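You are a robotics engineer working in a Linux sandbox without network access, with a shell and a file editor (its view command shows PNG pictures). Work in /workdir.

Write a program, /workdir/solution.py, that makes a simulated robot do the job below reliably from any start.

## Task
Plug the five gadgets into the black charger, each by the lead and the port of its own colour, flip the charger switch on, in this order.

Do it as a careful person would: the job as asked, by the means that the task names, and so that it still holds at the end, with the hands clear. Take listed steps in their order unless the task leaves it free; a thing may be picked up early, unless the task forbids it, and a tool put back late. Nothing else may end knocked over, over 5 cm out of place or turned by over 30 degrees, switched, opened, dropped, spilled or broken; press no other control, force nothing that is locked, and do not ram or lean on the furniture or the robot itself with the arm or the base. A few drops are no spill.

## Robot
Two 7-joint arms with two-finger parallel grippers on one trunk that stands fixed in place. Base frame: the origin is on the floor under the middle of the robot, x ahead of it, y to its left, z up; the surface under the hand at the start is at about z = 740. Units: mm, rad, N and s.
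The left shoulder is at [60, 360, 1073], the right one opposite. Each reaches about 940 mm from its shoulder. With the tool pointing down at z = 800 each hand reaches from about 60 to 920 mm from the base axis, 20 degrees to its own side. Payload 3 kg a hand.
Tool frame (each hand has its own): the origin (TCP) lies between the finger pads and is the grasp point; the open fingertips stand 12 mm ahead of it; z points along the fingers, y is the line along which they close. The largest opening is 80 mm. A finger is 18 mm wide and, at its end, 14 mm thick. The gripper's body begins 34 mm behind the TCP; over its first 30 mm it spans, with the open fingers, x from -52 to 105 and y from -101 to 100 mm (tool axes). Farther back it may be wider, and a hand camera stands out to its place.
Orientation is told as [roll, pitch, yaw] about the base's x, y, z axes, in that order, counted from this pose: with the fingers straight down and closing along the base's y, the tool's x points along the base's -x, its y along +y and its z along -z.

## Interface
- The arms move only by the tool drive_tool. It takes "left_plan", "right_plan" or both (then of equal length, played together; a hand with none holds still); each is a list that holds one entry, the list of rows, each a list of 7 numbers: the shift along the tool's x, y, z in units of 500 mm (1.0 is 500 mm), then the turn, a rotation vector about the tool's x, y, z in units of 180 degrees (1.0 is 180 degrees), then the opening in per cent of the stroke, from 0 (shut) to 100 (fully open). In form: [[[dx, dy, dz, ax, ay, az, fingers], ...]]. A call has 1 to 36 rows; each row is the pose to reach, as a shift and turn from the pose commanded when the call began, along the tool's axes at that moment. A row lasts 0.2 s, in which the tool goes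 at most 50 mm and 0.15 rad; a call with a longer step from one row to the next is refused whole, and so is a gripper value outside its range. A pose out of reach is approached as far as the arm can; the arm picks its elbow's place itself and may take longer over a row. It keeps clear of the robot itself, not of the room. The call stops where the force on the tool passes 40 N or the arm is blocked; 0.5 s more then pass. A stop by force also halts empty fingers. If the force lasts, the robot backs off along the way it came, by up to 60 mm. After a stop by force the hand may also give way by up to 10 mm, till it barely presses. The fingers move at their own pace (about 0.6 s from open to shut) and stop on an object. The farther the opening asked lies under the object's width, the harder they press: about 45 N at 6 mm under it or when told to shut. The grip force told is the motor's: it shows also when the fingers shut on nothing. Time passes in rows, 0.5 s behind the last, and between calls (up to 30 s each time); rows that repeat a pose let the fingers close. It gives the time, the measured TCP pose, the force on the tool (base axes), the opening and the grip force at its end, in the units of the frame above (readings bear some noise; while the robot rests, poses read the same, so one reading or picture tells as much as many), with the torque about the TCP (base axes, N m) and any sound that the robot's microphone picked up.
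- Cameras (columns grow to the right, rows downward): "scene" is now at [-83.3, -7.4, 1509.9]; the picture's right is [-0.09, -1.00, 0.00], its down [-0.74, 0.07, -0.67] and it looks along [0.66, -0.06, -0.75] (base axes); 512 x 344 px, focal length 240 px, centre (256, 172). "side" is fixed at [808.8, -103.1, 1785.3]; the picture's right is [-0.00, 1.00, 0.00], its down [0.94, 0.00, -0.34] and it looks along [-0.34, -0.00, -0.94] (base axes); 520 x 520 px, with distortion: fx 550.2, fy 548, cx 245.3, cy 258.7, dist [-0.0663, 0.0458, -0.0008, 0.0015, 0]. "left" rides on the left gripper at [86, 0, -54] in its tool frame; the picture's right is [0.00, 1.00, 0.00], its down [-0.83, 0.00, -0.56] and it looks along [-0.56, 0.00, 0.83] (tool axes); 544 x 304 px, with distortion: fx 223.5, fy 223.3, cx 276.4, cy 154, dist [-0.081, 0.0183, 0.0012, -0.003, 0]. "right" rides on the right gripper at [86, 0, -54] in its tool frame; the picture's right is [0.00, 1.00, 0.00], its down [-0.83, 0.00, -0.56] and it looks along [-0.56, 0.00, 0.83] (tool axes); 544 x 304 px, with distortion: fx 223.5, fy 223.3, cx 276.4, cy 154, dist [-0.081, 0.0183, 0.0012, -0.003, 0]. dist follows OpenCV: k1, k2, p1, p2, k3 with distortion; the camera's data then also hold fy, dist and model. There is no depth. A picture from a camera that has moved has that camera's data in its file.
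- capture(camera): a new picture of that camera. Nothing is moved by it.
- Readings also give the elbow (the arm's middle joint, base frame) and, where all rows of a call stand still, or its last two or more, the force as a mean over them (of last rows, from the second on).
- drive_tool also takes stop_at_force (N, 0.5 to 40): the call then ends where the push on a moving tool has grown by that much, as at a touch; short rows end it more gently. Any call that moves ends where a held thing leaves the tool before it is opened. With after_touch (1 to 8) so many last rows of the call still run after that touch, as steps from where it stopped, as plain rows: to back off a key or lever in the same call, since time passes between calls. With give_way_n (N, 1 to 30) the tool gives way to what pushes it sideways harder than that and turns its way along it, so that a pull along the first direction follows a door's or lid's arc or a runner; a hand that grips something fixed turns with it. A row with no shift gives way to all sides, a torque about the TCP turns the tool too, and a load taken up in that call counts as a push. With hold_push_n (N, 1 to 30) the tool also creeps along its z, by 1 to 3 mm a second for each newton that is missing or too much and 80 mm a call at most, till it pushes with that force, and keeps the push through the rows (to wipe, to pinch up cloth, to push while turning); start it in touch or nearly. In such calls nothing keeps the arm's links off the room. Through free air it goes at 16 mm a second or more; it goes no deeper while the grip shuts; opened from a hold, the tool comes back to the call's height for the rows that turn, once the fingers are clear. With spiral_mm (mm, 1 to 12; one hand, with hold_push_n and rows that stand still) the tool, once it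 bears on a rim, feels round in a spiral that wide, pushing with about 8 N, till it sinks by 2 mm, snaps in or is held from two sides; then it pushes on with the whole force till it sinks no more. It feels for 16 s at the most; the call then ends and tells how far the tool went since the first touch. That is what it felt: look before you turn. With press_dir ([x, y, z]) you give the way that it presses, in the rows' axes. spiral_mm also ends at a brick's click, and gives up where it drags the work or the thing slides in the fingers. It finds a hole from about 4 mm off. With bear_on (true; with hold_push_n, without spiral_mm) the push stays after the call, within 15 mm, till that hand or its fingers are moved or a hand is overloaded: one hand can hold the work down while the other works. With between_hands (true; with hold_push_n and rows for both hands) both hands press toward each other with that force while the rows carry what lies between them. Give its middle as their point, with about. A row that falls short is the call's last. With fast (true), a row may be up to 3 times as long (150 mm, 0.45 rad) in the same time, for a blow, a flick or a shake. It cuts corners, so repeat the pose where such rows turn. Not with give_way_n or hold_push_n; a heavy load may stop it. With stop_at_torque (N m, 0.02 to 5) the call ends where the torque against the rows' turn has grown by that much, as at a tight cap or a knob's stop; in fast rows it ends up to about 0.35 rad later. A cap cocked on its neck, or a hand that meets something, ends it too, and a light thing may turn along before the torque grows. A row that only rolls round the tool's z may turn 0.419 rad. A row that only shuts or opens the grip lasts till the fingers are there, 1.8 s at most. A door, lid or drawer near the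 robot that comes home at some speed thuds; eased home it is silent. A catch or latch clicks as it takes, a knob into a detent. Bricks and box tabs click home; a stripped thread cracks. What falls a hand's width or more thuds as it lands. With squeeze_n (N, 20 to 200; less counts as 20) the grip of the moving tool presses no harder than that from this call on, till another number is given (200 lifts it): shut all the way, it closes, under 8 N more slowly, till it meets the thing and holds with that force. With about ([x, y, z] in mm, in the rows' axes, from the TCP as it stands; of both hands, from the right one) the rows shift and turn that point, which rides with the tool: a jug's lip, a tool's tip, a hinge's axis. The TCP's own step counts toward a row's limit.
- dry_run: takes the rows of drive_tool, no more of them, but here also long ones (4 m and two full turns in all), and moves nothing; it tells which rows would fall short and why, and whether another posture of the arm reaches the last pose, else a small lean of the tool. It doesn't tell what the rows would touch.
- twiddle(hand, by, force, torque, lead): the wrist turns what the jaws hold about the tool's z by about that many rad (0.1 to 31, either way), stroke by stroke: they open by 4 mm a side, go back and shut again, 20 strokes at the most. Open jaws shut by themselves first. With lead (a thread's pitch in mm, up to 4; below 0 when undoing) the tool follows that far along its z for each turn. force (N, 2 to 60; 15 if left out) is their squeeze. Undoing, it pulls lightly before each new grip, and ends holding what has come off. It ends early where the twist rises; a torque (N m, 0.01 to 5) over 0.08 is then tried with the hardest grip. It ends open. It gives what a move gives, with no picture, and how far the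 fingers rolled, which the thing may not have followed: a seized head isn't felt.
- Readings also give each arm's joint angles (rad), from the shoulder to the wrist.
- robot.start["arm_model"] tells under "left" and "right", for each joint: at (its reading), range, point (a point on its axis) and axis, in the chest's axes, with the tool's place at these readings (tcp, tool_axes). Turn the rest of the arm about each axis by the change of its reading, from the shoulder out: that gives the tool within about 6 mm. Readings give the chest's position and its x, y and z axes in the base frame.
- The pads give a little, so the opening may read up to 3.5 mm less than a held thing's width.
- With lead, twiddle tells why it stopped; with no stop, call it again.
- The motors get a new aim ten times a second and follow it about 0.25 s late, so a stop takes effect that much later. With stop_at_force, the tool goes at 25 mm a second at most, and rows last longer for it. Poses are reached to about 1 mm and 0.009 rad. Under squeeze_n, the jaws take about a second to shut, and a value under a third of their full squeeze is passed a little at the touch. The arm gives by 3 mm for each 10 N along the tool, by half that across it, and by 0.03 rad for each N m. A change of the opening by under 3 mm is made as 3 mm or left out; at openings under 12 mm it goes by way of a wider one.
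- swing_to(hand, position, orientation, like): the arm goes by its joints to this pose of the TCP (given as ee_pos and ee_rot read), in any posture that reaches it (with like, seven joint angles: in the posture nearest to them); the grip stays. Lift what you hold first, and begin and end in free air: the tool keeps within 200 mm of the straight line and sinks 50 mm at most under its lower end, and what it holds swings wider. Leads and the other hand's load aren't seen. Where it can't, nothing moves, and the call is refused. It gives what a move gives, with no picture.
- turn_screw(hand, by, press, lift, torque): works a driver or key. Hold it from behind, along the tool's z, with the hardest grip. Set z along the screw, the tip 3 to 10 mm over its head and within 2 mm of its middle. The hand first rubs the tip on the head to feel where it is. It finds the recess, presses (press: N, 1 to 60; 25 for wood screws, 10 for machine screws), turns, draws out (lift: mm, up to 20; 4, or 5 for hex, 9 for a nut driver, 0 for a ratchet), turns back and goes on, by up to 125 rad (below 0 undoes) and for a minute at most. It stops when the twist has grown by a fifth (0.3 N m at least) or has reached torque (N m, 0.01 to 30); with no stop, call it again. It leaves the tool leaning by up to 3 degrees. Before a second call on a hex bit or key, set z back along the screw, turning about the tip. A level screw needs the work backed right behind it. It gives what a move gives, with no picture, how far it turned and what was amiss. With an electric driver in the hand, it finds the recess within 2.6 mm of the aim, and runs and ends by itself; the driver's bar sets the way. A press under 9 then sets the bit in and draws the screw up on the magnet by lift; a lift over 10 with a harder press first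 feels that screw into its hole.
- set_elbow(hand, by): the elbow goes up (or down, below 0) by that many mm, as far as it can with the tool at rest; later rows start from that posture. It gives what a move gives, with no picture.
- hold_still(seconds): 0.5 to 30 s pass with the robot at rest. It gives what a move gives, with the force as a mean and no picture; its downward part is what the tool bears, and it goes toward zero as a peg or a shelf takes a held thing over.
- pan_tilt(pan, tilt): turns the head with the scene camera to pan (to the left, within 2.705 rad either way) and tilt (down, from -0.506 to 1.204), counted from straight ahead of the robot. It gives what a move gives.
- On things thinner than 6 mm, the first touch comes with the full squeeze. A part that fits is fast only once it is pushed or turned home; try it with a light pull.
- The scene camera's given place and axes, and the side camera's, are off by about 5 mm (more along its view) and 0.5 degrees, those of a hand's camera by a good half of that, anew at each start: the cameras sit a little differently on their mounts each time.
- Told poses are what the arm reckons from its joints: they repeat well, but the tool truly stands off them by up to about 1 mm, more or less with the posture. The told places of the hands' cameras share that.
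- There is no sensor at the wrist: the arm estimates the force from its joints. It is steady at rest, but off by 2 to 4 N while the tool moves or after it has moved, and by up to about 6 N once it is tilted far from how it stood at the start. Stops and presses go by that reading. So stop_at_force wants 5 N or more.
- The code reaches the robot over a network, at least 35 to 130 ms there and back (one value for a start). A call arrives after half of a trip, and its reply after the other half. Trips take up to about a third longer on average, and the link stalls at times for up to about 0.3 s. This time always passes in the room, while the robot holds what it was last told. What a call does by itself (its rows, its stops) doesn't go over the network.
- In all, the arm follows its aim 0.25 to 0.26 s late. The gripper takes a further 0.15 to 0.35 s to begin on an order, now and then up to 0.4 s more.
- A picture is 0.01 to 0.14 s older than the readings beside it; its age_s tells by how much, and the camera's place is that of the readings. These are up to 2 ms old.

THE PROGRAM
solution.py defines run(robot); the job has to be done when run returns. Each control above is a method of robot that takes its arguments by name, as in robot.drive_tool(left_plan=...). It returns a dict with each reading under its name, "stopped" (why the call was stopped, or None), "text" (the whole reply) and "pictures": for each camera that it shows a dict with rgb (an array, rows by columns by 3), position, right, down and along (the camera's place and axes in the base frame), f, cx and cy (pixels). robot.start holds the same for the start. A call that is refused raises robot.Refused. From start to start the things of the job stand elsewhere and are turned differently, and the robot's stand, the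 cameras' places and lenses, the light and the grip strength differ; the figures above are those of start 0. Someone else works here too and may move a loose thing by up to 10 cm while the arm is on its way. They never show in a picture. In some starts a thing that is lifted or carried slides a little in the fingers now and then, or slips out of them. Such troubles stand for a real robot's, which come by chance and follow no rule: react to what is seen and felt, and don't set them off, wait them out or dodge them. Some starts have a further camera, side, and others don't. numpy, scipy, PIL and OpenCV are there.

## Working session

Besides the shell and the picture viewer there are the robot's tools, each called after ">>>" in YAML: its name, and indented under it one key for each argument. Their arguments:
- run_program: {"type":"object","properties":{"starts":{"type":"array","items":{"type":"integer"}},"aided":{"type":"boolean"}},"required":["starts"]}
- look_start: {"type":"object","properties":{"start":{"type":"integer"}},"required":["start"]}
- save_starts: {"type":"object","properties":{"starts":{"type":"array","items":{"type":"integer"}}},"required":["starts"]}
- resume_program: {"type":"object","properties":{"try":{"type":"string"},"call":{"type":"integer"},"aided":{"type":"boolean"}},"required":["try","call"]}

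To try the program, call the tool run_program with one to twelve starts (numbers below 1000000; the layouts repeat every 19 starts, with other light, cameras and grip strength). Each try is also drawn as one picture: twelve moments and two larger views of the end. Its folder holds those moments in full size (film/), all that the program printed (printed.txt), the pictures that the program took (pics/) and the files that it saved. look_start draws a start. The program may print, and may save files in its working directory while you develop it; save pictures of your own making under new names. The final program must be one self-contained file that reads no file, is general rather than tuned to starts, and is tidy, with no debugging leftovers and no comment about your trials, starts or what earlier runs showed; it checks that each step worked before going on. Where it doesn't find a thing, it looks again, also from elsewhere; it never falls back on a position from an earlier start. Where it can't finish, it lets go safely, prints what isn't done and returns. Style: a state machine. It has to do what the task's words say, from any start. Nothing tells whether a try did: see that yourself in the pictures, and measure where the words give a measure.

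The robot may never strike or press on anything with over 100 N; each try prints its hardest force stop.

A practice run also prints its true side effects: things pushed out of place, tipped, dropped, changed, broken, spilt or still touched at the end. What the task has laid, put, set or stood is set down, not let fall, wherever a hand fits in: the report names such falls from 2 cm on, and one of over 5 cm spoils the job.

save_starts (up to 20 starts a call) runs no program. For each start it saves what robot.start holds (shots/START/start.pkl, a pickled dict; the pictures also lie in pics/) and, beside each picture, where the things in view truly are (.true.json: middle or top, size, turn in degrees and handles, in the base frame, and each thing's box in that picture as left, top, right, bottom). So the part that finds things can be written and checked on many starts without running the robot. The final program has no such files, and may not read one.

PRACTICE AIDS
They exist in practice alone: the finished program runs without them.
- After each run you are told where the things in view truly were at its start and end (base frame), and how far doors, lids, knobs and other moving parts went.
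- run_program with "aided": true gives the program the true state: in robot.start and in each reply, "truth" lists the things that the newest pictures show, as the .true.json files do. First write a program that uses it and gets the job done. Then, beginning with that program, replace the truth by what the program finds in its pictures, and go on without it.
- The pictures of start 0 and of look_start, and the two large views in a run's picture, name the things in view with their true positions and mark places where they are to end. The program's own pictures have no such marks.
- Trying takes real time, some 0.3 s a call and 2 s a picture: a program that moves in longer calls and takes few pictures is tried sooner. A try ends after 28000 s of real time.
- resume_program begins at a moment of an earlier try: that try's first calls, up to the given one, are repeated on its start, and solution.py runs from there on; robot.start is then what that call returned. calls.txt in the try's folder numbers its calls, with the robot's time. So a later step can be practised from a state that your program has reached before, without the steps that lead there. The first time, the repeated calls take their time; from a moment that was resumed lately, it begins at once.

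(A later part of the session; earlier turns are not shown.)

View /workdir/v/a.png

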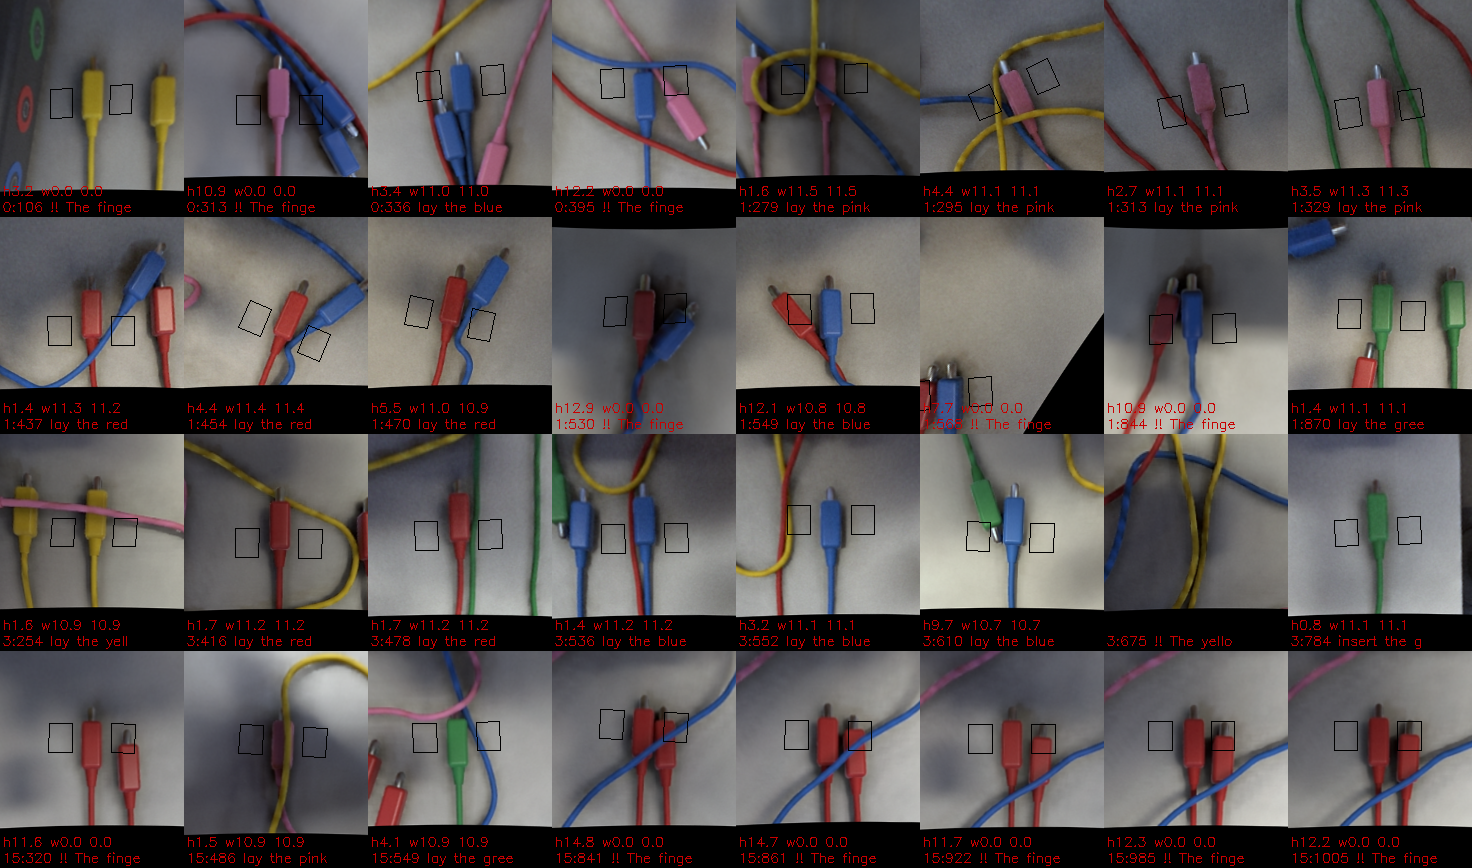

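```bash
cd /workdir; ls; wc -l src/*; cat src/a_head.py src/b_geom.py src/c_shapes.py
```

```text
build.sh
cam.py
col.py
core.py
d1.py
d2.py
d3.py
dev.py
ed.py
hook.py
lib0.py
m1.py
m2.py
mk.sh
mont.py
pics
pk.py
rooms.pkl
rooms19.pkl
runs
shots
show.py
solution.py
src
start0
t1.py
t10.py
t11.py
t12.py
t13.py
t14.py
t15.py
t16.py
t17.py
t18.py
t2.py
t3.py
t4.py
t5.py
t6.py
t7.py
t8.py
t9.py
tl.py
top.py
v
vw.py
x5.pkl
   28 src/a_head.py
   72 src/b_geom.py
   69 src/c_shapes.py
  240 src/d_view.py
  156 src/e_fit.py
  194 src/f_arm.py
  178 src/g_room.py
  265 src/h_plan.py
  380 src/i_job.py
 1582 total
"""Plug five gadgets into a charger, each by the lead of its colour, then switch it on.

The program is a state machine (class Job):

    SURVEY -> ARRANGE -> PLUG -> INSPECT -> SWITCH -> CONFIRM -> done

Everything is located with the hand cameras, by fitting models of the things to colour
maps. Each gadget is first backed against the batten, which takes the push of its plug.
Plugs are held from behind, with the hand leaning so that it clears the tall gadgets.

Units are mm, N and degrees. Each thing has a frame on the table: for a gadget or the
charger it lies under the port, with u pointing into the port, v to the left and z up; for
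a plug it lies under the middle of the body, with u pointing along the pin.
"""
import itertools
from collections import Counter
from dataclasses import astuple, dataclass, replace
from functools import cached_property, lru_cache, partial

import cv2
import numpy as np
from scipy.optimize import least_squares, linear_sum_assignment, nnls
from scipy.spatial.transform import Rotation

HANDS = ("left", "right")
COLOURS = ("red", "pink", "yellow", "green", "blue")
UP = np.array([0.0, 0.0, 1.0])


# --------------------------------------------------------------------------- geometry

def heading(yaw):
    return np.array([np.cos(np.radians(yaw)), np.sin(np.radians(yaw)), 0.0])


def wrap(angle):
    return (angle + 180.0) % 360.0 - 180.0


def ramp(x, zero, one):
    return np.clip((x - zero) / (one - zero), 0.0, 1.0)


def box(u0, u1, v0, v1, z0, z1):
    return np.array(list(itertools.product((u0, u1), (v0, v1), (z0, z1))), float)


def rounded(u0, u1, v0, v1, z0, z1, radius):
    """Points on the corners of a box with rounded edges."""
    core = box(u0 + radius, u1 - radius, v0 + radius, v1 - radius, z0 + radius, z1 - radius)
    ways = box(0, 1, 0, 1, 0, 1)[1:]
    ways /= np.linalg.norm(ways, axis=1, keepdims=True)
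    return (core[:, None] + radius * box(-1, 1, -1, 1, -1, 1)[:, None] * ways).reshape(-1, 3)


@dataclass(frozen=True)
class Frame:
    """An upright frame on the table."""
    x: float
    y: float
    z: float
    yaw: float

    @classmethod
    def at(cls, point, yaw):
        return cls(*map(float, point), float(yaw))

    @cached_property
    def origin(self):
        return np.array([self.x, self.y, self.z])

    @cached_property
    def axes(self):
        return np.column_stack([heading(self.yaw), heading(self.yaw + 90), UP])

    def to_base(self, points):
        return np.asarray(points, float) @ self.axes.T + self.origin

    def to_local(self, points):
        return (np.asarray(points, float) - self.origin) @ self.axes

    def shifted(self, du=0.0, dv=0.0, turn=0.0):
        return Frame.at(self.to_base([du, dv, 0.0]), self.yaw + turn)

    def distance(self, other):
        return float(np.hypot(self.x - other.x, self.y - other.y))



def grid(*axes):
    """Every combination of the values along the axes, as points."""
    return np.stack(np.meshgrid(*axes, indexing="ij"), axis=-1).astype(float)


def surface(limits, spacing=12.0):
    """Points all over the faces of a box."""
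    limits = np.reshape(limits, (3, 2))
    points = grid(*[np.linspace(low, high, int((high - low) / spacing) + 2)
                    for low, high in limits]).reshape(-1, 3)
    return points[(points[:, :, None] == limits).any(axis=(1, 2))]


# --------------------------------------------------------------------------- shapes

PORT_HEIGHT = 27.8
RING = (6.1, 12.0)                   # inner and outer radius of a port's ring
PAD = (9.5, -5.5, 9.4, 8.75)         # a pad's front, rear, depth and half width

SOCKETS = np.arange(-2, 3) * 38.0    # v of the charger's ports
SWITCH = np.array([43.4, -70.3, 60.0])
CHARGER = ((0, 76, -101, 101, 0, 55), (28, 58, -81, -60, 55, 63), (41, 64, -128, 128, 0, 8))
BATTEN = (87, 106, -468, 468, 0, 42)  # in the charger's frame

PLUG_HALF, PLUG_AXIS, PIN = 14.0, 6.0, 9.0
PLUG_BODY = rounded(-PLUG_HALF, PLUG_HALF, -6, 6, 0, 12, 2.0)
SEATED_PLUG = (-42, 0, -6, 6, 15, PORT_HEIGHT + 6)  # in its port's frame
PLUG_TAIL = np.vstack([box(-14, -14, -3.5, 3.5, 2.5, 9.5), box(-25, -25, -2.5, 2.5, 3.5, 8.5)])


@dataclass(frozen=True)
class Gadget:
    """A gadget: its coloured base, the boxes (u, v and z limits) of what stands on it, how
    it is held from above, its side of the charger, and how far its lead reaches."""
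    depth: float
    width: float
    height: float
    upper: tuple
    hold: tuple                      # the point between the pads
    hold_width: float
    hold_yaws: tuple                 # 0: the pads take its sides, 90: its front and back
    side: int
    lead: float

    @cached_property
    def base(self):
        return rounded(*self.boxes[0], 6.3)

    @cached_property
    def boxes(self):
        return ((0, self.depth, -self.width / 2, self.width / 2, 0, self.height),) + self.upper

    @cached_property
    def points(self):
        return np.vstack([surface(limits) for limits in self.boxes])


GADGETS = {
    "blue": Gadget(88, 83, 50, ((40, 86, -40, 40, 50, 144), (10, 34, 4, 28, 50, 150),
                                (-6, 26, 12, 20, 150, 212), (12, 34, -30, -8, 50, 57)),
                   (63, -14, 128), 46, (90,), 1, 400),
    "pink": Gadget(77, 72, 49, ((23, 63, -19, 19, 49, 168), (7, 42, -20, 20, 128, 170)),
                   (38, 0, 149), 40, (0,), 1, 310),
    "yellow": Gadget(70.5, 84, 128, ((-4, 0, -34, 34, 50, 66),), (35.3, 0, 111), 70.5, (90,), -1, 340),
    "green": Gadget(75, 70, 49, ((8, 68, -27, 27, 49, 150), (-18, 68, -17, 17, 148, 169)),
                    (37, 0, 160), 34, (0,), -1, 380),
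    "red": Gadget(78, 78, 45, ((33, 47, -7, 7, 45, 100), (33, 47, -49, 49, 122, 174),
                               (33, 47, -42, 42, 106, 190), (33, 47, -26, 26, 99, 197)),
                  (40, 0, 183), 12, (90, 55, 125, 40, 140), -1, 460),
}


def finger_solids(opening):
    solids = []
    for side in (-1, 1):
        def slab(half, near, far, z):
            return box(-half, half, side * (opening / 2 + near), side * (opening / 2 + far), z, z)
        solids += [np.vstack([slab(9, 0, 14, 10), slab(9, 0, 15, -6)]),
                   np.vstack([slab(9, 7, 17, -5), slab(11, 17, 28, -34)])]
    return solids
```

```bash
cd /workdir; cat src/d_view.py src/e_fit.py
```

```text
# --------------------------------------------------------------------------- pictures

# Hue window and the saturations at which a pixel counts as none and as all of the colour.
PAINT = {
    "red": (-9, 8, 0.20, 0.55),
    "pink": (-62, -8, 0.09, 0.32),
    "yellow": (39, 85, 0.22, 0.60),
    "green": (98, 168, 0.14, 0.42),
    "blue": (208, 233, 0.26, 0.46),
    "orange": (17, 30, 0.50, 0.68),
}


def told_place(picture):
    axes = np.column_stack([picture["right"], picture["down"], picture["along"]])
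    return np.array(picture["position"], float), Rotation.from_matrix(axes).as_matrix()


class Camera:
    """Lens, colour cast and mounting of a hand camera, from a picture taken at rest."""
    MARGIN = np.array([24, 12])

    def __init__(self, picture, tool):
        origin, axes = told_place(picture)
        self.tool = (tool.position - origin) @ axes, axes.T @ tool.rotation
        lens = np.array([[picture["f"], 0, picture["cx"]],
                         [0, picture.get("fy", picture["f"]), picture["cy"]], [0, 0, 1]], float)
        ideal = lens.copy()
        ideal[:2, 2] += self.MARGIN
        size = np.array(picture["rgb"].shape[1::-1])
        self.focal, self.centre = np.diag(ideal)[:2], ideal[:2, 2]
        self.maps = cv2.initUndistortRectifyMap(
            lens, np.array(picture.get("dist", np.zeros(5)), float), None, ideal,
            tuple(map(int, size + 2 * self.MARGIN)), cv2.CV_32FC1)
        self.inside = np.all([(m > 1) & (m < n - 2) for m, n in zip(self.maps, size)], axis=0)
        self.mount = np.zeros(6)
        pixels = picture["rgb"].reshape(-1, 3).astype(np.float32)
        top = pixels.max(axis=1)
        grey = pixels[(pixels.min(axis=1) > 0.7 * top) & (top > 60) & (top < 245)]
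        self.cast = (np.median(grey / grey.mean(axis=1, keepdims=True), axis=0)
                     if len(grey) > 500 else np.ones(3, np.float32))


class View:
    """An undistorted, white-balanced picture, and where it was taken from."""

    def __init__(self, camera, picture, opening):
        self.camera, self.opening = camera, opening
        self.rgb = cv2.remap(picture["rgb"].astype(np.float32), *camera.maps,
                             cv2.INTER_CUBIC).clip(0, 255) / camera.cast
        self.told = origin, axes = told_place(picture)
        self.tool = origin + axes @ camera.tool[0], axes @ camera.tool[1]
        self.remount(camera.mount)

    def remount(self, mount):
        origin, axes = self.told
        self.origin = origin + axes @ mount[:3]
        self.axes = axes @ Rotation.from_rotvec(mount[3:], degrees=True).as_matrix()

    def from_tool(self, points):
        return np.asarray(points, float) @ self.tool[1].T + self.tool[0]

    def depth(self, points):
        return (np.asarray(points) - self.origin) @ self.axes[:, 2]

    def project(self, points):
        local = (np.asarray(points) - self.origin) @ self.axes
        return (local[..., :2] / np.maximum(local[..., 2:], 3.0) * self.camera.focal
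                + self.camera.centre)

    def hit(self, pixels, point, normal=UP):
        """Where the rays through the pixels meet a plane."""
        flat = (np.asarray(pixels, float) - self.camera.centre) / self.camera.focal
        rays = flat @ self.axes[:, :2].T + self.axes[:, 2]
        return self.origin + rays * (((point - self.origin) @ normal) / (rays @ normal))[..., None]

    def sample(self, image, points):
        """Values of a map of this view at points in space; zero outside the picture."""
        points = np.asarray(points)
        pixels = self.project(points).astype(np.float32)
        pixels[self.depth(points) < 5] = -9
        values = cv2.remap(image.astype(np.float32, copy=False),
                           pixels.reshape(-1, pixels.shape[-2], 2), None, cv2.INTER_LINEAR)
        return values.reshape(points.shape[:-1] + image.shape[2:])

    def outline(self, corners):
        return cv2.convexHull(self.project(corners).astype(np.float32))[:, 0]

    def cover(self, solids, grow=0):
        """Mask of the pixels that convex solids cover."""
        mask = np.zeros(self.rgb.shape[:2], np.uint8)
        for corners in solids:
            if self.depth(corners).max() > 5:
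                cv2.fillConvexPoly(mask, self.outline(corners).clip(-9e3, 9e3).round()
                                   .astype(np.int32), 1)
        return cv2.dilate(mask, np.ones((2 * grow + 1,) * 2, np.uint8)) > 0

    @cached_property
    def clear(self):
        """Mask of the pixels that show the room rather than the hand's own fingers."""
        fingers = [self.from_tool(corners) for corners in finger_solids(self.opening)]
        return self.camera.inside & ~self.cover(fingers, grow=1)

    @cached_property
    def paint(self):
        """For each colour, how much of each pixel it fills."""
        hue, saturation, value = cv2.split(
            cv2.cvtColor(cv2.GaussianBlur(self.rgb, (0, 0), 0.6), cv2.COLOR_RGB2HSV))
        hue = (hue + 90) % 360 - 90
        lit = ramp(value, 18, 32)
        return {name: (ramp(hue, low - 2, low + 2) * ramp(hue, high + 2, high - 2)
                       * ramp(saturation, none, full) * lit).astype(np.float32)
                for name, (low, high, none, full) in PAINT.items()}

    @cached_property
    def any_paint(self):
        return np.max([self.paint[colour] for colour in COLOURS], axis=0)

    def foreign(self, colour):
        """Mask of the pixels on or next to a lead or gadget of another colour."""
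        others = np.max([self.paint[c] for c in COLOURS if c != colour], axis=0)
        solid = cv2.morphologyEx((others > 0.6).astype(np.uint8), cv2.MORPH_OPEN, np.ones((2, 2)))
        return (cv2.dilate(solid, np.ones((3, 3))) > 0) & (self.paint[colour] < 0.7)


def strongest_rise(profiles, steps):
    """Place and steepness of the strongest rise in each row of profiles."""
    slope = np.gradient(cv2.GaussianBlur(profiles, (9, 1), 1.2), axis=1)
    rows, peak = np.arange(len(slope)), slope[:, 1:-1].argmax(axis=1) + 1
    before, top, after = (slope[rows, peak + k] for k in (-1, 0, 1))
    shift = np.clip(0.5 * (after - before) / np.maximum(2 * top - before - after, 1e-6), -1, 1)
    return steps[peak] + shift * (steps[1] - steps[0]), top


def profiles(image, pixels, normals, steps):
    """Values of a picture along lines through the pixels."""
    at = (pixels[:, None] + normals[:, None] * steps[:, None]).astype(np.float32)
    return cv2.remap(image.astype(np.float32, copy=False), at, None, cv2.INTER_LINEAR)


def pad_edges(view):
    """Points on the edges of the dark finger pads, and the edges' normals in the picture."""
    half, (front, rear, depth, wide) = view.opening / 2, PAD
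    points, along, outward = [], [], []
    for side, share in itertools.product((-1, 1), np.linspace(0.25, 0.8, 6)):
        y = side * (half + share * depth)
        points += [(wide, y, front), (-wide, y, rear),
                   (wide, side * (half + depth), rear + share * (front - rear))]
        along += [(0, 1, 0), (0, 1, 0), (0, 0, 1)]
        outward += [(0, 0, 1), (0, 0, -1), (0, side, 0)]
    pixels, along, outward = (view.project(view.from_tool(np.add(points, step)))
                              for step in (0, along, outward))
    normals = (along - pixels)[:, ::-1] * [1, -1]
    normals /= np.linalg.norm(normals, axis=1, keepdims=True)
    normals *= np.sign(np.sum(normals * (outward - pixels), axis=1))[:, None]
    return view.from_tool(points), normals


def calibrate(views):
    """Find how a hand camera truly sits from where it sees its own pads. True if it fits."""
    shifts = np.array(list(itertools.product(range(-10, 11), range(-10, 11), range(-14, 15, 2))))
    contrast, edges = 0, []
    for view in views:
        view.remount(np.zeros(6))
        points, normals = pad_edges(view)
        grey = np.sqrt(view.rgb.mean(axis=2))
        pixels = view.project(points - (shifts @ view.axes.T)[:, None]).astype(np.float32)
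        outside, inside = (cv2.remap(grey, (pixels + step * normals).astype(np.float32), None,
                                     cv2.INTER_LINEAR) for step in (2, -2))
        contrast = contrast + (outside - inside).clip(-3, 3).sum(axis=1)
        edges.append((view, points, normals, grey))
    found, steps = [], np.arange(-5, 5.1, 0.5)
    for view, points, normals, grey in edges:
        pixels = view.project(points - view.axes @ shifts[np.argmax(contrast)])
        offset, steepness = strongest_rise(profiles(grey, pixels, normals, steps), steps)
        found.append((view, points, pixels + normals * offset[:, None], normals, steepness > 0.15))

    def misfit(guess):
        errors = []
        for view, points, pixels, normals, good in found:
            view.remount(guess[:6])
            errors.append((np.sum((pixels - view.project(points)) * normals, axis=1)
                           - guess[6])[good])
        return np.concatenate(errors)

    spread = np.array([3, 3, 4, 0.06, 0.06, 0.15, 0.5])
    fit = least_squares(lambda guess: np.r_[misfit(guess), 0.5 * guess / spread], np.zeros(7),
                        loss="soft_l1", f_scale=0.5)
    good = np.sum(np.abs(misfit(fit.x)) < 0.8) > 0.7 * len(points) * len(views)
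    if good:
        views[0].camera.mount = fit.x[:6]
    for view in views:
        view.remount(view.camera.mount)
    return good


def fit_ring(view, centre, yaw, signal, search=8.0):
    """Centre of the port ring near a point of an upright face, or None if none shows there.

    The signal is a map of the view in which the ring is brighter than the face.
    """
    normal, side = heading(yaw), heading(yaw + 90)
    sight = centre - view.origin
    if sight @ normal < 0.3 * np.linalg.norm(sight) or view.depth(centre) < 20:
        return None
    inner, outer = RING
    reach = np.arange(-search - 16, search + 16.1, 0.5)
    plane = centre + reach[None, :, None] * side + reach[:, None, None] * UP
    radius = np.hypot(*np.meshgrid(*[np.arange(-16, 16.1, 0.5)] * 2))
    pattern = ramp(radius, inner - 1, inner + 1) * ramp(radius, outer + 1, outer - 1)
    match = cv2.matchTemplate(view.sample(signal, plane), pattern.astype(np.float32),
                              cv2.TM_CCOEFF_NORMED)
    _, likeness, _, (column, row) = cv2.minMaxLoc(match)
    if likeness < 0.45:
        return None
    centre = plane[row + 32, column + 32]
    angles = np.linspace(0, 2 * np.pi, 40, endpoint=False)
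    spokes = np.column_stack([np.cos(angles), np.sin(angles)])
    steps = np.arange(-2.5, 2.6, 0.25)
    for _ in range(2):
        rows, offsets, strengths = [], [], []
        for edge, sense in ((inner, 1), (outer, -1)):
            line = centre + (spokes @ [side, UP])[:, None] * (edge + steps)[:, None]
            offset, strength = strongest_rise(sense * view.sample(signal, line), steps)
            rows.append(np.column_stack([spokes, np.tile([sense > 0, sense < 0], (40, 1))]))
            offsets.append(offset)
            strengths.append(strength / max(np.percentile(strength, 70), 1e-6)
                             * (view.sample(view.clear, line).min(axis=1) > 0.5))
        rows, offsets = np.vstack(rows), np.concatenate(offsets)
        strong = np.concatenate(strengths) > 0.4
        weight = strong * 1.0
        for _ in range(5):
            shift = np.linalg.lstsq(rows * weight[:, None], offsets * weight, rcond=None)[0]
            error = rows @ shift - offsets
            weight = strong / np.hypot(1, error / 0.3) ** 2
        centre = centre + shift[:2] @ [side, UP]
    on_circle = np.mean(strong & (np.abs(error) < 0.7))
    return centre if on_circle > 0.5 and abs(shift[3]) < 1.5 else None



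def trace_outline(view, frame, solids, colour, screen, reach):
    """Points on a model's outline, the pixels at which its colour ends there, the outline's
    normals in the picture, and whether an end was found."""
    points, normals = [], []
    for corners in solids:
        if view.depth(frame.to_base(corners)).min() < 15:
            continue
        pixels = view.project(frame.to_base(corners))
        hull = cv2.convexHull(pixels.astype(np.float32), returnPoints=False)[:, 0]
        others = view.cover([frame.to_base(c) for c in solids if c is not corners], 1)
        for a, b in zip(hull, np.roll(hull, -1)):
            edge = pixels[b] - pixels[a]
            length = np.linalg.norm(edge)
            count = min(int(length / 1.5), 14)
            normal = edge[::-1] * [1, -1] / max(length, 1e-6)
            for share in (np.arange(count) + 0.5) / max(count, 1):
                column, row = (pixels[a] + share * edge).round().astype(int)
                if (0 <= row < others.shape[0] and 0 <= column < others.shape[1]
                        and not others[row, column] and not screen[row, column]):
                    points.append(corners[a] + share * (corners[b] - corners[a]))
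                    normals.append(normal)
    if len(points) < 4:
        return None
    points, normals = np.array(points), np.array(normals)
    pixels = view.project(frame.to_base(points))
    span = 2.5 + reach * view.camera.focal[0] / view.depth(frame.origin)
    steps = np.arange(-span, span + 0.1, 0.5)
    offset, steepness = strongest_rise(
        -profiles(view.paint[colour], pixels, normals, steps), steps)
    return points, pixels + normals * offset[:, None], normals, steepness > 0.04


def fit_outline(views, frame, solids, colour, screens, reaches=(8, 4, 2, 1)):
    """Shift and turn a model on the table till its outline lies on the edges of its colour.

    Screens are masks of what stands in the way in each view. Returns the frame and the share
    of the outline that is confirmed.
    """
    for reach in reaches:
        traces = [(view, trace) for view, screen in zip(views, screens)
                  if (trace := trace_outline(view, frame, solids, colour, screen, reach))]
        if not traces:
            return frame, 0.0
        found = np.concatenate([trace[3] for _, trace in traces])

        def misfit(guess):
            return np.concatenate([
                np.sum((view.project(guess.to_base(points)) - pixels) * normals, axis=1)
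                for view, (points, pixels, normals, _) in traces])

        error = misfit(frame)
        slopes = np.column_stack([misfit(frame.shifted(*step)) - error for step in np.eye(3)]
                                 + [np.ones(len(error))])
        weight = found * 1.0
        for _ in range(6):
            rows = slopes * weight[:, None]
            step = np.linalg.solve(rows.T @ slopes + np.diag([0.02, 0.02, 0.02, 10]),
                                   -rows.T @ error)
            weight = found / (1 + ((error + slopes @ step) / 0.7) ** 2)
        frame = frame.shifted(*step[:3])
    return frame, float(np.mean(found & (np.abs(error + slopes @ step) < 1.2)))


def find_charger(views, table):
    """The charger's frame, from its row of coloured rings and its orange switch."""
    places = grid(np.arange(400, 1000, 2), np.arange(-500, 500, 2), [table])[:, :, 0]
    spokes = [np.cos(a) * heading(90) + np.sin(a) * UP for a in np.arange(6) * np.pi / 3]
    rings = switch = 0
    for view in views:
        paint = view.any_paint * view.clear
        on, off = (np.mean([view.sample(paint, places + PORT_HEIGHT * UP + radius * spoke)
                            for spoke in spokes], axis=0) for radius in (9, 17))
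        hole = view.sample(paint, places + PORT_HEIGHT * UP)
        rings = rings + np.maximum(on - off - 0.5 * hole, 0) ** 2
        switch = switch + view.sample(view.paint["orange"] * view.clear, places + SWITCH)
    row = sum(np.roll(np.sqrt(rings), int(v / 2), axis=1) for v in SOCKETS)
    rough = Frame.at(places.reshape(-1, 3)[np.argmax(cv2.blur(row, (3, 3)) ** 2
                                                     * cv2.blur(switch, (9, 9)))], 0)
    frame = fit_rings(views, rough, SOCKETS, True, spread=(10, 10, 0.1, 0.15))
    return frame and replace(frame, z=table)


def fit_rings(views, frame, places, bright, spread):
    """Move a frame (within a spread of u, v, z and yaw) so that the rings at these places of
    its face lie where they are seen. None unless they show in two views."""
    seen = []
    for view, v in itertools.product(views, places):
        signal = view.rgb.max(axis=2) if bright else view.rgb.min(axis=2)
        centre = fit_ring(view, frame.to_base([0, v, PORT_HEIGHT]), frame.yaw, signal, 9)
        if centre is not None:
            seen.append((view, v, view.project(centre)))
    if len({view for view, _, _ in seen}) < 2:
        return None

    def moved(step):
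        return Frame.at(frame.to_base(step[:3]), frame.yaw + step[3])

    def misfit(step):
        return np.concatenate([view.project(moved(step).to_base([0, v, PORT_HEIGHT])) - pixel
                               for view, v, pixel in seen] + [0.4 * step / spread])

    return moved(least_squares(misfit, np.zeros(4), loss="soft_l1", f_scale=0.5).x)


def oriented_template():
    """Points around a plug, and weights that tell where its colour should and shouldn't be."""
    length = np.linspace(-11, 11, 7)
    parts = ((length, (-3.5, 0, 3.5), 1.0), (length, (-11, 11), -0.7),
             ((20, 24, 28), (-4, 0, 4), -0.5), ((-17, -20, -23, -26), (0,), 0.3),
             ((-22, -27), (-8, 8), -0.2))
    points = [grid(u, v, [PLUG_AXIS]).reshape(-1, 3) for u, v, _ in parts]
    weights = [np.full(len(p), part[2] / len(p)) for p, part in zip(points, parts)]
    return np.vstack(points), np.concatenate(weights)


def find_plugs(view, colour, screen, centre, radius):
    """Plugs of a colour that lie within a radius of a point of the table, as (score, frame)."""
    reach = np.arange(-radius, radius, 1.5)
    points = centre + grid(reach, reach, [PLUG_AXIS])[:, :, 0]
    sight = points - view.origin
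    steep = np.linalg.norm(sight[..., :2], axis=2) < -1.5 * sight[..., 2]
    paint = view.paint[colour] * ~screen
    thick = cv2.blur(view.sample(paint, points) * steep, (7, 7))
    thick -= cv2.blur(thick, (31, 31))
    paint = np.where(view.foreign(colour) | screen, np.maximum(paint, 0.4), paint)
    template, weights = oriented_template()
    offsets = grid(np.arange(-12, 13, 2), (-2, 0, 2), [0]).reshape(-1, 1, 3)
    found = []
    for _ in range(6):
        row, column = np.unravel_index(np.argmax(thick), thick.shape)
        if thick[row, column] < 0.35:
            break
        cv2.circle(thick, (int(column), int(row)), 9, 0, -1)
        frames = [Frame.at(points[row, column] - PLUG_AXIS * UP, yaw) for yaw in range(0, 360, 8)]
        scores = view.sample(paint, [f.to_base(template + offsets) for f in frames]) @ weights
        turn, shift = np.unravel_index(np.argmax(scores), scores.shape)
        if scores[turn, shift] < 0.55:
            continue
        frame, confirmed = fit_outline(
            [view], frames[turn].shifted(*offsets[shift, 0, :2]), [PLUG_BODY, PLUG_TAIL], colour,
            [screen | view.foreign(colour)], (2, 1, 0.5))
        found.append((scores[turn, shift] * confirmed, replace(frame, yaw=wrap(frame.yaw))))
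    return distinct(found)


def distinct(plugs):
    """The best of the (score, frame) pairs that lie at each place, the best first."""
    kept = []
    for score, frame in sorted(plugs, key=lambda plug: -plug[0]):
        if all(frame.distance(other) > 11 and (abs(other.to_local(frame.origin)[1]) > 8
                                               or frame.distance(other) > 30)
               for _, other in kept):
            kept.append((score, frame))
    return kept
```

```bash
cd /workdir; cat src/f_arm.py src/g_room.py
```

```text
# --------------------------------------------------------------------------- arms

FINGERS_DOWN = np.diag([-1.0, 1.0, -1.0])
SHOULDER, UPPER_ARM, FOREARM, REACH = np.array([60.0, 360.0, 1073.0]), 326.6, 392.8, 716.0


@dataclass(frozen=True)
class Pose:
    """A place of the tool. Its camera is behind it, seen along the yaw; with a lean, the
    fingers point forward as well as down, and with a roll to the left."""
    x: float
    y: float
    z: float
    yaw: float = 0.0
    lean: float = 0.0
    roll: float = 0.0

    @classmethod
    def at(cls, point, yaw=0.0, lean=0.0, roll=0.0):
        return cls(*map(float, point), float(yaw), float(lean), float(roll))

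    @cached_property
    def position(self):
        return np.array([self.x, self.y, self.z])

    @cached_property
    def rotation(self):
        return Rotation.from_euler("ZYX", [self.yaw, -self.lean, self.roll],
                                   degrees=True).as_matrix() @ FINGERS_DOWN

    def moved(self, shift):
        return Pose.at(self.position + shift, self.yaw, self.lean, self.roll)

    def at_least(self, height):
        return replace(self, z=max(self.z, height))


def between(poses, step, turn):
    """Poses along a path, at most a step and a turn apart, without the first."""
    path = []
    for start, end in zip(poses, poses[1:]):
        first, change = np.array(astuple(start)), np.subtract(astuple(end), astuple(start))
        count = int(np.ceil(max(np.linalg.norm(change[:3]) / step,
                                np.abs(change[3:]).sum() / turn, 1e-6)))
        path += [Pose(*(first + change * (k + 1) / count)) for k in range(count)]
    return path


@lru_cache
def hand_points(opening):
    """The hand's surface in the tool frame: first the fingers, then all the rest."""
    fingers = np.vstack([np.vstack([corners, (corners[:8] + corners[8:]) / 2])
                         for corners in finger_solids(opening)])
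    camera = [(x, y, z) for y in (-14, 0, 14) for x, z in (
        (96, -47), (77, -60), (108, -66), (89, -79), (86, -53), (102, -56), (70, -71), (70, -85),
        (55, -77), (55, -91), (40, -83), (40, -97))]
    return fingers, np.vstack([surface((-21, 21, -101, 101, -100, -34)), camera,
                               surface((-31, 31, -96, 96, -165, -100), 16),
                               surface((-52, -30, -18, 18, -81, -45))])


class Arm:
    """One arm, moved to poses in the base frame."""

    def __init__(self, robot, hand):
        self.robot, self.hand = robot, hand
        self.side = 1 if hand == "left" else -1
        self.shoulder = SHOULDER * [1, self.side, 1]
        self.reading = robot.start
        self.aim = Pose(0, 0, 0)
        self.aim = self.measured
        self.opening = self.width
        self.camera = Camera(robot.start["pictures"][hand], self.aim)

    def read(self, name):
        return np.array(self.reading[f"{self.hand}_{name}"], float)

    @property
    def measured(self):
        roll, pitch, yaw = np.degrees(self.read("ee_rot"))
        return Pose.at(self.read("ee_pos"), self.aim.yaw + wrap(yaw - self.aim.yaw), -pitch, roll)

    @property
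    def width(self):
        return float(self.read("grip_width"))

    @property
    def force(self):
        return self.read("contact_force")

    def twist(self, pose):
        """The wrist's turn from the middle of its range."""
        return wrap(pose.yaw + 45 * self.side)

    def wound(self, pose):
        """The pose with its yaw counted within the wrist's range."""
        return replace(pose, yaw=self.twist(pose) - 45 * self.side)

    def wrist(self, pose):
        axis = pose.rotation[:, 2]
        flange = pose.position - 207 * axis
        inward = self.shoulder - flange
        inward -= axis * (inward @ axis)
        return flange + 88 * inward / np.linalg.norm(inward)

    def strain(self, pose):
        """How near a pose is to the end of the arm's or the wrist's range; over 1 is beyond."""
        return max(np.linalg.norm(self.wrist(pose) - self.shoulder) / REACH,
                   abs(self.twist(pose)) / 144)

    def bend(self, pose):
        """How far the tool is bent in from the line of the forearm, with the elbow up."""
        line = self.wrist(pose) - self.shoulder
        length = np.linalg.norm(line)
        cosine = (length ** 2 + FOREARM ** 2 - UPPER_ARM ** 2) / (2 * length * FOREARM)
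        return np.degrees(np.arccos(line @ pose.rotation[:, 2] / length) - np.arccos(min(cosine, 1)))

    @property
    def elbow_aside(self):
        """How far the elbow is from the upright plane through the shoulder and the wrist."""
        normal = np.cross(UP, self.wrist(self.aim) - self.shoulder)
        return abs((self.read("elbow") - self.shoulder) @ normal) / np.linalg.norm(normal)

    def raise_elbow(self, by):
        self.reading = self.robot.set_elbow(hand=self.hand, by=by)

    def balls(self, pose, opening, fingers=True):
        """Centres and radii of balls that outline the hand, the wrist and the forearm."""
        tips, rest = hand_points(round(opening))
        points = (np.vstack([tips, rest]) if fingers else rest) @ pose.rotation.T + pose.position
        wrist = self.wrist(pose)
        forearm = self.shoulder + 250 * UP - wrist
        thick = ([pose.position - back * pose.rotation[:, 2] for back in (140, 175, 210)]
                 + [wrist + length * forearm / np.linalg.norm(forearm) for length in (0, 60, 130)])
        return np.vstack([points, thick]), np.r_[np.zeros(len(points)), 50, 55, 55, 70, 70, 70]

    def plan(self, path):
        axes = self.aim.rotation
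        return {f"{self.hand}_plan": [[
            [*map(float, (pose.position - self.aim.position) @ axes / 500),
             *map(float, Rotation.from_matrix(axes.T @ pose.rotation).as_rotvec() / np.pi),
             float(np.clip(self.opening / 0.8, 0, 100))] for pose in path]]}

    def reaches(self, *poses):
        """Whether the arm could follow a path from where it is."""
        path = between((self.aim,) + poses, 250, 40)
        try:
            return "fall short" not in self.robot.dry_run(**self.plan(path))["text"]
        except self.robot.Refused:
            return False

    def move(self, *poses, opening=None, step=45.0, rest=0, **options):
        """Follow a path and rest for some rows. False if the arm is stopped or falls short."""
        if opening is not None:
            self.opening = opening
        path = between((self.aim,) + poses, step, min(8.0, step / 3))
        path += [poses[-1] if poses else self.aim] * rest
        for first in range(0, len(path), 22):
            part = path[first:first + 22]
            self.reading = self.robot.drive_tool(**self.plan(part), **options)
            self.aim = part[-1]
            if self.reading["stopped"] or "out of reach" in self.reading["text"] or self.lag > 14:
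                self.aim = self.measured
                return False
        return True

    @property
    def lag(self):
        return float(np.linalg.norm(self.aim.position - self.measured.position))

    def reckon(self):
        """At rest in free air, correct the aim on record by the measured pose."""
        share = 1.0 if self.lag > 1.5 else 0.4
        self.aim = Pose(*np.average([astuple(self.aim), astuple(self.measured)], axis=0,
                                    weights=[1 - share, share]))

    def press(self, start, direction, lead, limit):
        """Push along the line from a pose, never aiming more than a lead ahead of the tool, till
        it gets no farther or passes a limit. Returns how far along the line it is."""
        before, depth = -np.inf, (self.measured.position - start.position) @ direction
        while before + 0.3 < depth < limit:
            self.move(start.moved((depth + lead) * direction), step=2, rest=1)
            before, depth = depth, (self.measured.position - start.position) @ direction
        return float(depth)

    def grip(self, opening, **options):
        """Open or shut the fingers and wait for them."""
        self.move(opening=opening, rest=6, **options)

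    def look(self):
        picture = self.robot.capture(camera=self.hand)["pictures"][self.hand]
        return View(self.camera, picture, self.width)


# --------------------------------------------------------------------------- the room

@dataclass(frozen=True)
class Port:
    colour: str
    on_charger: bool

    def __str__(self):
        return f"the {self.colour} " + ("port of the charger" if self.on_charger else "gadget")


PORTS = [Port(colour, on_charger) for colour in COLOURS for on_charger in (True, False)]


def seat_in(frame):
    """The frame of a plug that is home in the port with this frame."""
    return Frame.at(frame.to_base([-PLUG_HALF, 0, PORT_HEIGHT - PLUG_AXIS]), frame.yaw)


class Room:
    """What is known of the things on the table, and the space that they take."""

    def __init__(self):
        self.table = 740.0
        self.charger = None
        self.gadgets = {}
        self.backed = {}
        self.ring_colours = np.zeros((len(COLOURS), len(SOCKETS)))
        self.loose = {colour: [] for colour in COLOURS}
        self.plugged = set()
        self.overviews = []

    def things(self):
        things = {colour: (frame, GADGETS[colour].boxes) for colour, frame in self.gadgets.items()}
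        if self.charger:
            things.update(charger=(self.charger, CHARGER), batten=(self.charger, (BATTEN,)))
        things.update({port: (self.frame(port), (SEATED_PLUG,)) for port in self.plugged})
        return things

    def socket(self, colour):
        """The v of the charger's port with this colour's ring."""
        _, order = linear_sum_assignment(self.ring_colours, maximize=True)
        return SOCKETS[order[COLOURS.index(colour)]]

    def frame(self, port):
        if port.on_charger:
            return self.charger.shifted(dv=self.socket(port.colour))
        return self.gadgets[port.colour]

    def seat(self, port):
        return seat_in(self.frame(port))

    def slot(self, colour, v, gap=0.0):
        """The frame of a gadget that stands with its back to the batten."""
        return self.charger.shifted(BATTEN[0] - GADGETS[colour].depth - gap, v)

    def stance(self, colour):
        """A gadget's gap to the batten, the v of its back, and its turn."""
        frame = self.gadgets[colour]
        u, v, _ = self.charger.to_local(frame.to_base([GADGETS[colour].depth, 0, 0]))
        return BATTEN[0] - u, v, wrap(frame.yaw - self.charger.yaw)

    def is_backed(self, colour):
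        """Whether a gadget still stands where it was felt to meet the batten."""
        frame, felt = self.gadgets[colour], self.backed.get(colour)
        return felt is not None and frame.distance(felt) < 7 and abs(wrap(frame.yaw - felt.yaw)) < 6

    def clearance(self, points, radii=0.0, without=()):
        """How far balls stay from the nearest thing; below zero if they are in it."""
        radii = np.broadcast_to(radii, len(points))
        low = points[:, 2] - radii < self.table + 250
        points, radii, least = points[low], radii[low], 30.0
        for name, (frame, boxes) in self.things().items():
            if name in without:
                continue
            local, limits = frame.to_local(points), np.reshape(boxes, (-1, 3, 2))
            near = (np.maximum(limits[..., 0].min(axis=0) - local, local - limits[..., 1].max(axis=0))
                    .max(axis=1) - radii < least)
            if near.any():
                out = np.maximum(limits[:, None, :, 0] - local[near],
                                 local[near] - limits[:, None, :, 1])
                distance = np.linalg.norm(out.clip(0), axis=2) + out.max(axis=2).clip(None, 0)
                least = min(least, float((distance - radii[near]).min()))
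        return least

    def hand_clearance(self, arm, poses, opening, without=(), fingers=True):
        path = poses[:1] + between(poses, 20, 10)
        points, radii = map(np.concatenate, zip(*[arm.balls(pose, opening, fingers)
                                                  for pose in path]))
        lowest = min(np.min(hand_points(0)[1] @ pose.rotation[2]) + pose.z for pose in path)
        return min(self.clearance(points, radii, without), lowest - self.table - 8)

    def gadget_clearance(self, colour, frames, without=()):
        points = np.vstack([frame.to_base(GADGETS[colour].points) for frame in frames])
        return self.clearance(points, without=(colour, *without))

    def screen(self, view, point=None, without=()):
        """Mask of what the fingers and the things cover; with a point, only of those things
        that may stand in front of it."""
        solids = []
        for name, (frame, boxes) in self.things().items():
            for limits in boxes[name in without:]:
                if point is not None and name not in without:
                    ends = frame.to_local([view.origin, point])[:, :2]
                    if ((ends < limits[0:4:2]).all(axis=0) | (ends > limits[1:4:2]).all(axis=0)).any():
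                        continue
                if limits[1] > 0 or point is None:
                    solids.append(frame.to_base(box(*limits)))
        return view.cover(solids, grow=1) | ~view.clear

    def fit_gadget(self, views, colour, frame, reaches=(10, 5, 2, 1)):
        """Fit a gadget from a guess. Keeps the fit, and returns the share that is confirmed."""
        self.gadgets[colour] = frame
        middle = frame.to_base([GADGETS[colour].depth / 2, 0, 0])
        screens = [self.screen(view, middle, (colour,)) for view in views]
        self.gadgets[colour], confirmed = fit_outline(views, frame, [GADGETS[colour].base], colour,
                                                      screens, reaches)
        return confirmed

    def find_gadgets(self, views):
        """Find all gadgets anew. Returns the colours of those that aren't found."""
        places = grid(np.arange(350, 1080, 6), np.arange(-700, 700, 6), [self.table])[:, :, 0]
        for colour in COLOURS:
            votes, looks = 0, 1
            for view, height in itertools.product(views, (12, 40)):
                paint = cv2.morphologyEx(view.paint[colour], cv2.MORPH_OPEN, np.ones((4, 4)))
                votes = votes + view.sample(paint * view.clear, places + height * UP)
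                looks = looks + view.sample(view.clear, places + height * UP)
            middle = places.reshape(-1, 3)[np.argmax(cv2.blur(votes / looks, (9, 9)))]
            self.gadgets[colour] = Frame.at(middle, 0).shifted(-GADGETS[colour].depth / 2)
        missing = []
        for colour in COLOURS:
            half, fits = GADGETS[colour].depth / 2, []
            for guess in [self.gadgets[colour].shifted(half, 0, turn).shifted(-half)
                          for turn in (-28, 0, 28)]:
                self.fit_gadget(views, colour, guess, (14, 8, 4))
                fits.append((self.fit_gadget(views, colour, self.gadgets[colour], (3, 1.5)),
                             self.gadgets[colour]))
            confirmed, self.gadgets[colour] = max(fits, key=lambda fit: fit[0])
            if confirmed < 0.35:
                missing.append(colour)
        return missing

    def read_rings(self, view):
        """Add what a view shows of the colours of the charger's rings."""
        angles = np.linspace(0, 2 * np.pi, 12, endpoint=False)
        ring = np.column_stack([0 * angles, 9 * np.cos(angles), 9 * np.sin(angles) + PORT_HEIGHT])
        points = self.charger.to_base(ring + np.outer(SOCKETS, [0, 1, 0])[:, None])
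        if self.charger.to_local(view.origin)[0] < -80:
            shown = ~self.screen(view, self.charger.origin, ("charger",))
            self.ring_colours += [view.sample(view.paint[colour] * shown, points).mean(axis=1)
                                  for colour in COLOURS]

    def plugs_in(self, view, colour, centre, radius):
        """The plugs that lie on the table near a point, as (score, frame)."""
        return [(score, frame) for score, frame
                in find_plugs(view, colour, self.screen(view), centre, radius) if score > 0.55]

    def wanted(self, colour):
        """How many plugs of a colour are still to go in."""
        return 2 - sum(port.colour == colour for port in self.plugged)

    def find_loose(self, views, colour):
        middle = np.array([550, 0, self.table])
        plugs = distinct([plug for view in views for plug in self.plugs_in(view, colour, middle, 650)])
        self.loose[colour] = [frame for _, frame in plugs[:self.wanted(colour)]]

    def cords(self, points):
        """How much of any lead lay at these points when they were last seen from above."""
        amount = np.full(np.shape(points)[:-1], 0.15)
        for view in self.overviews[-8:]:
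            sight = points - view.origin
            seen = ((view.sample(view.clear, points) > 0.9)
                    & (np.linalg.norm(sight[..., :2], axis=-1) < -1.3 * sight[..., 2]))
            amount[seen] = view.sample(view.any_paint, points)[seen]
        return amount
```

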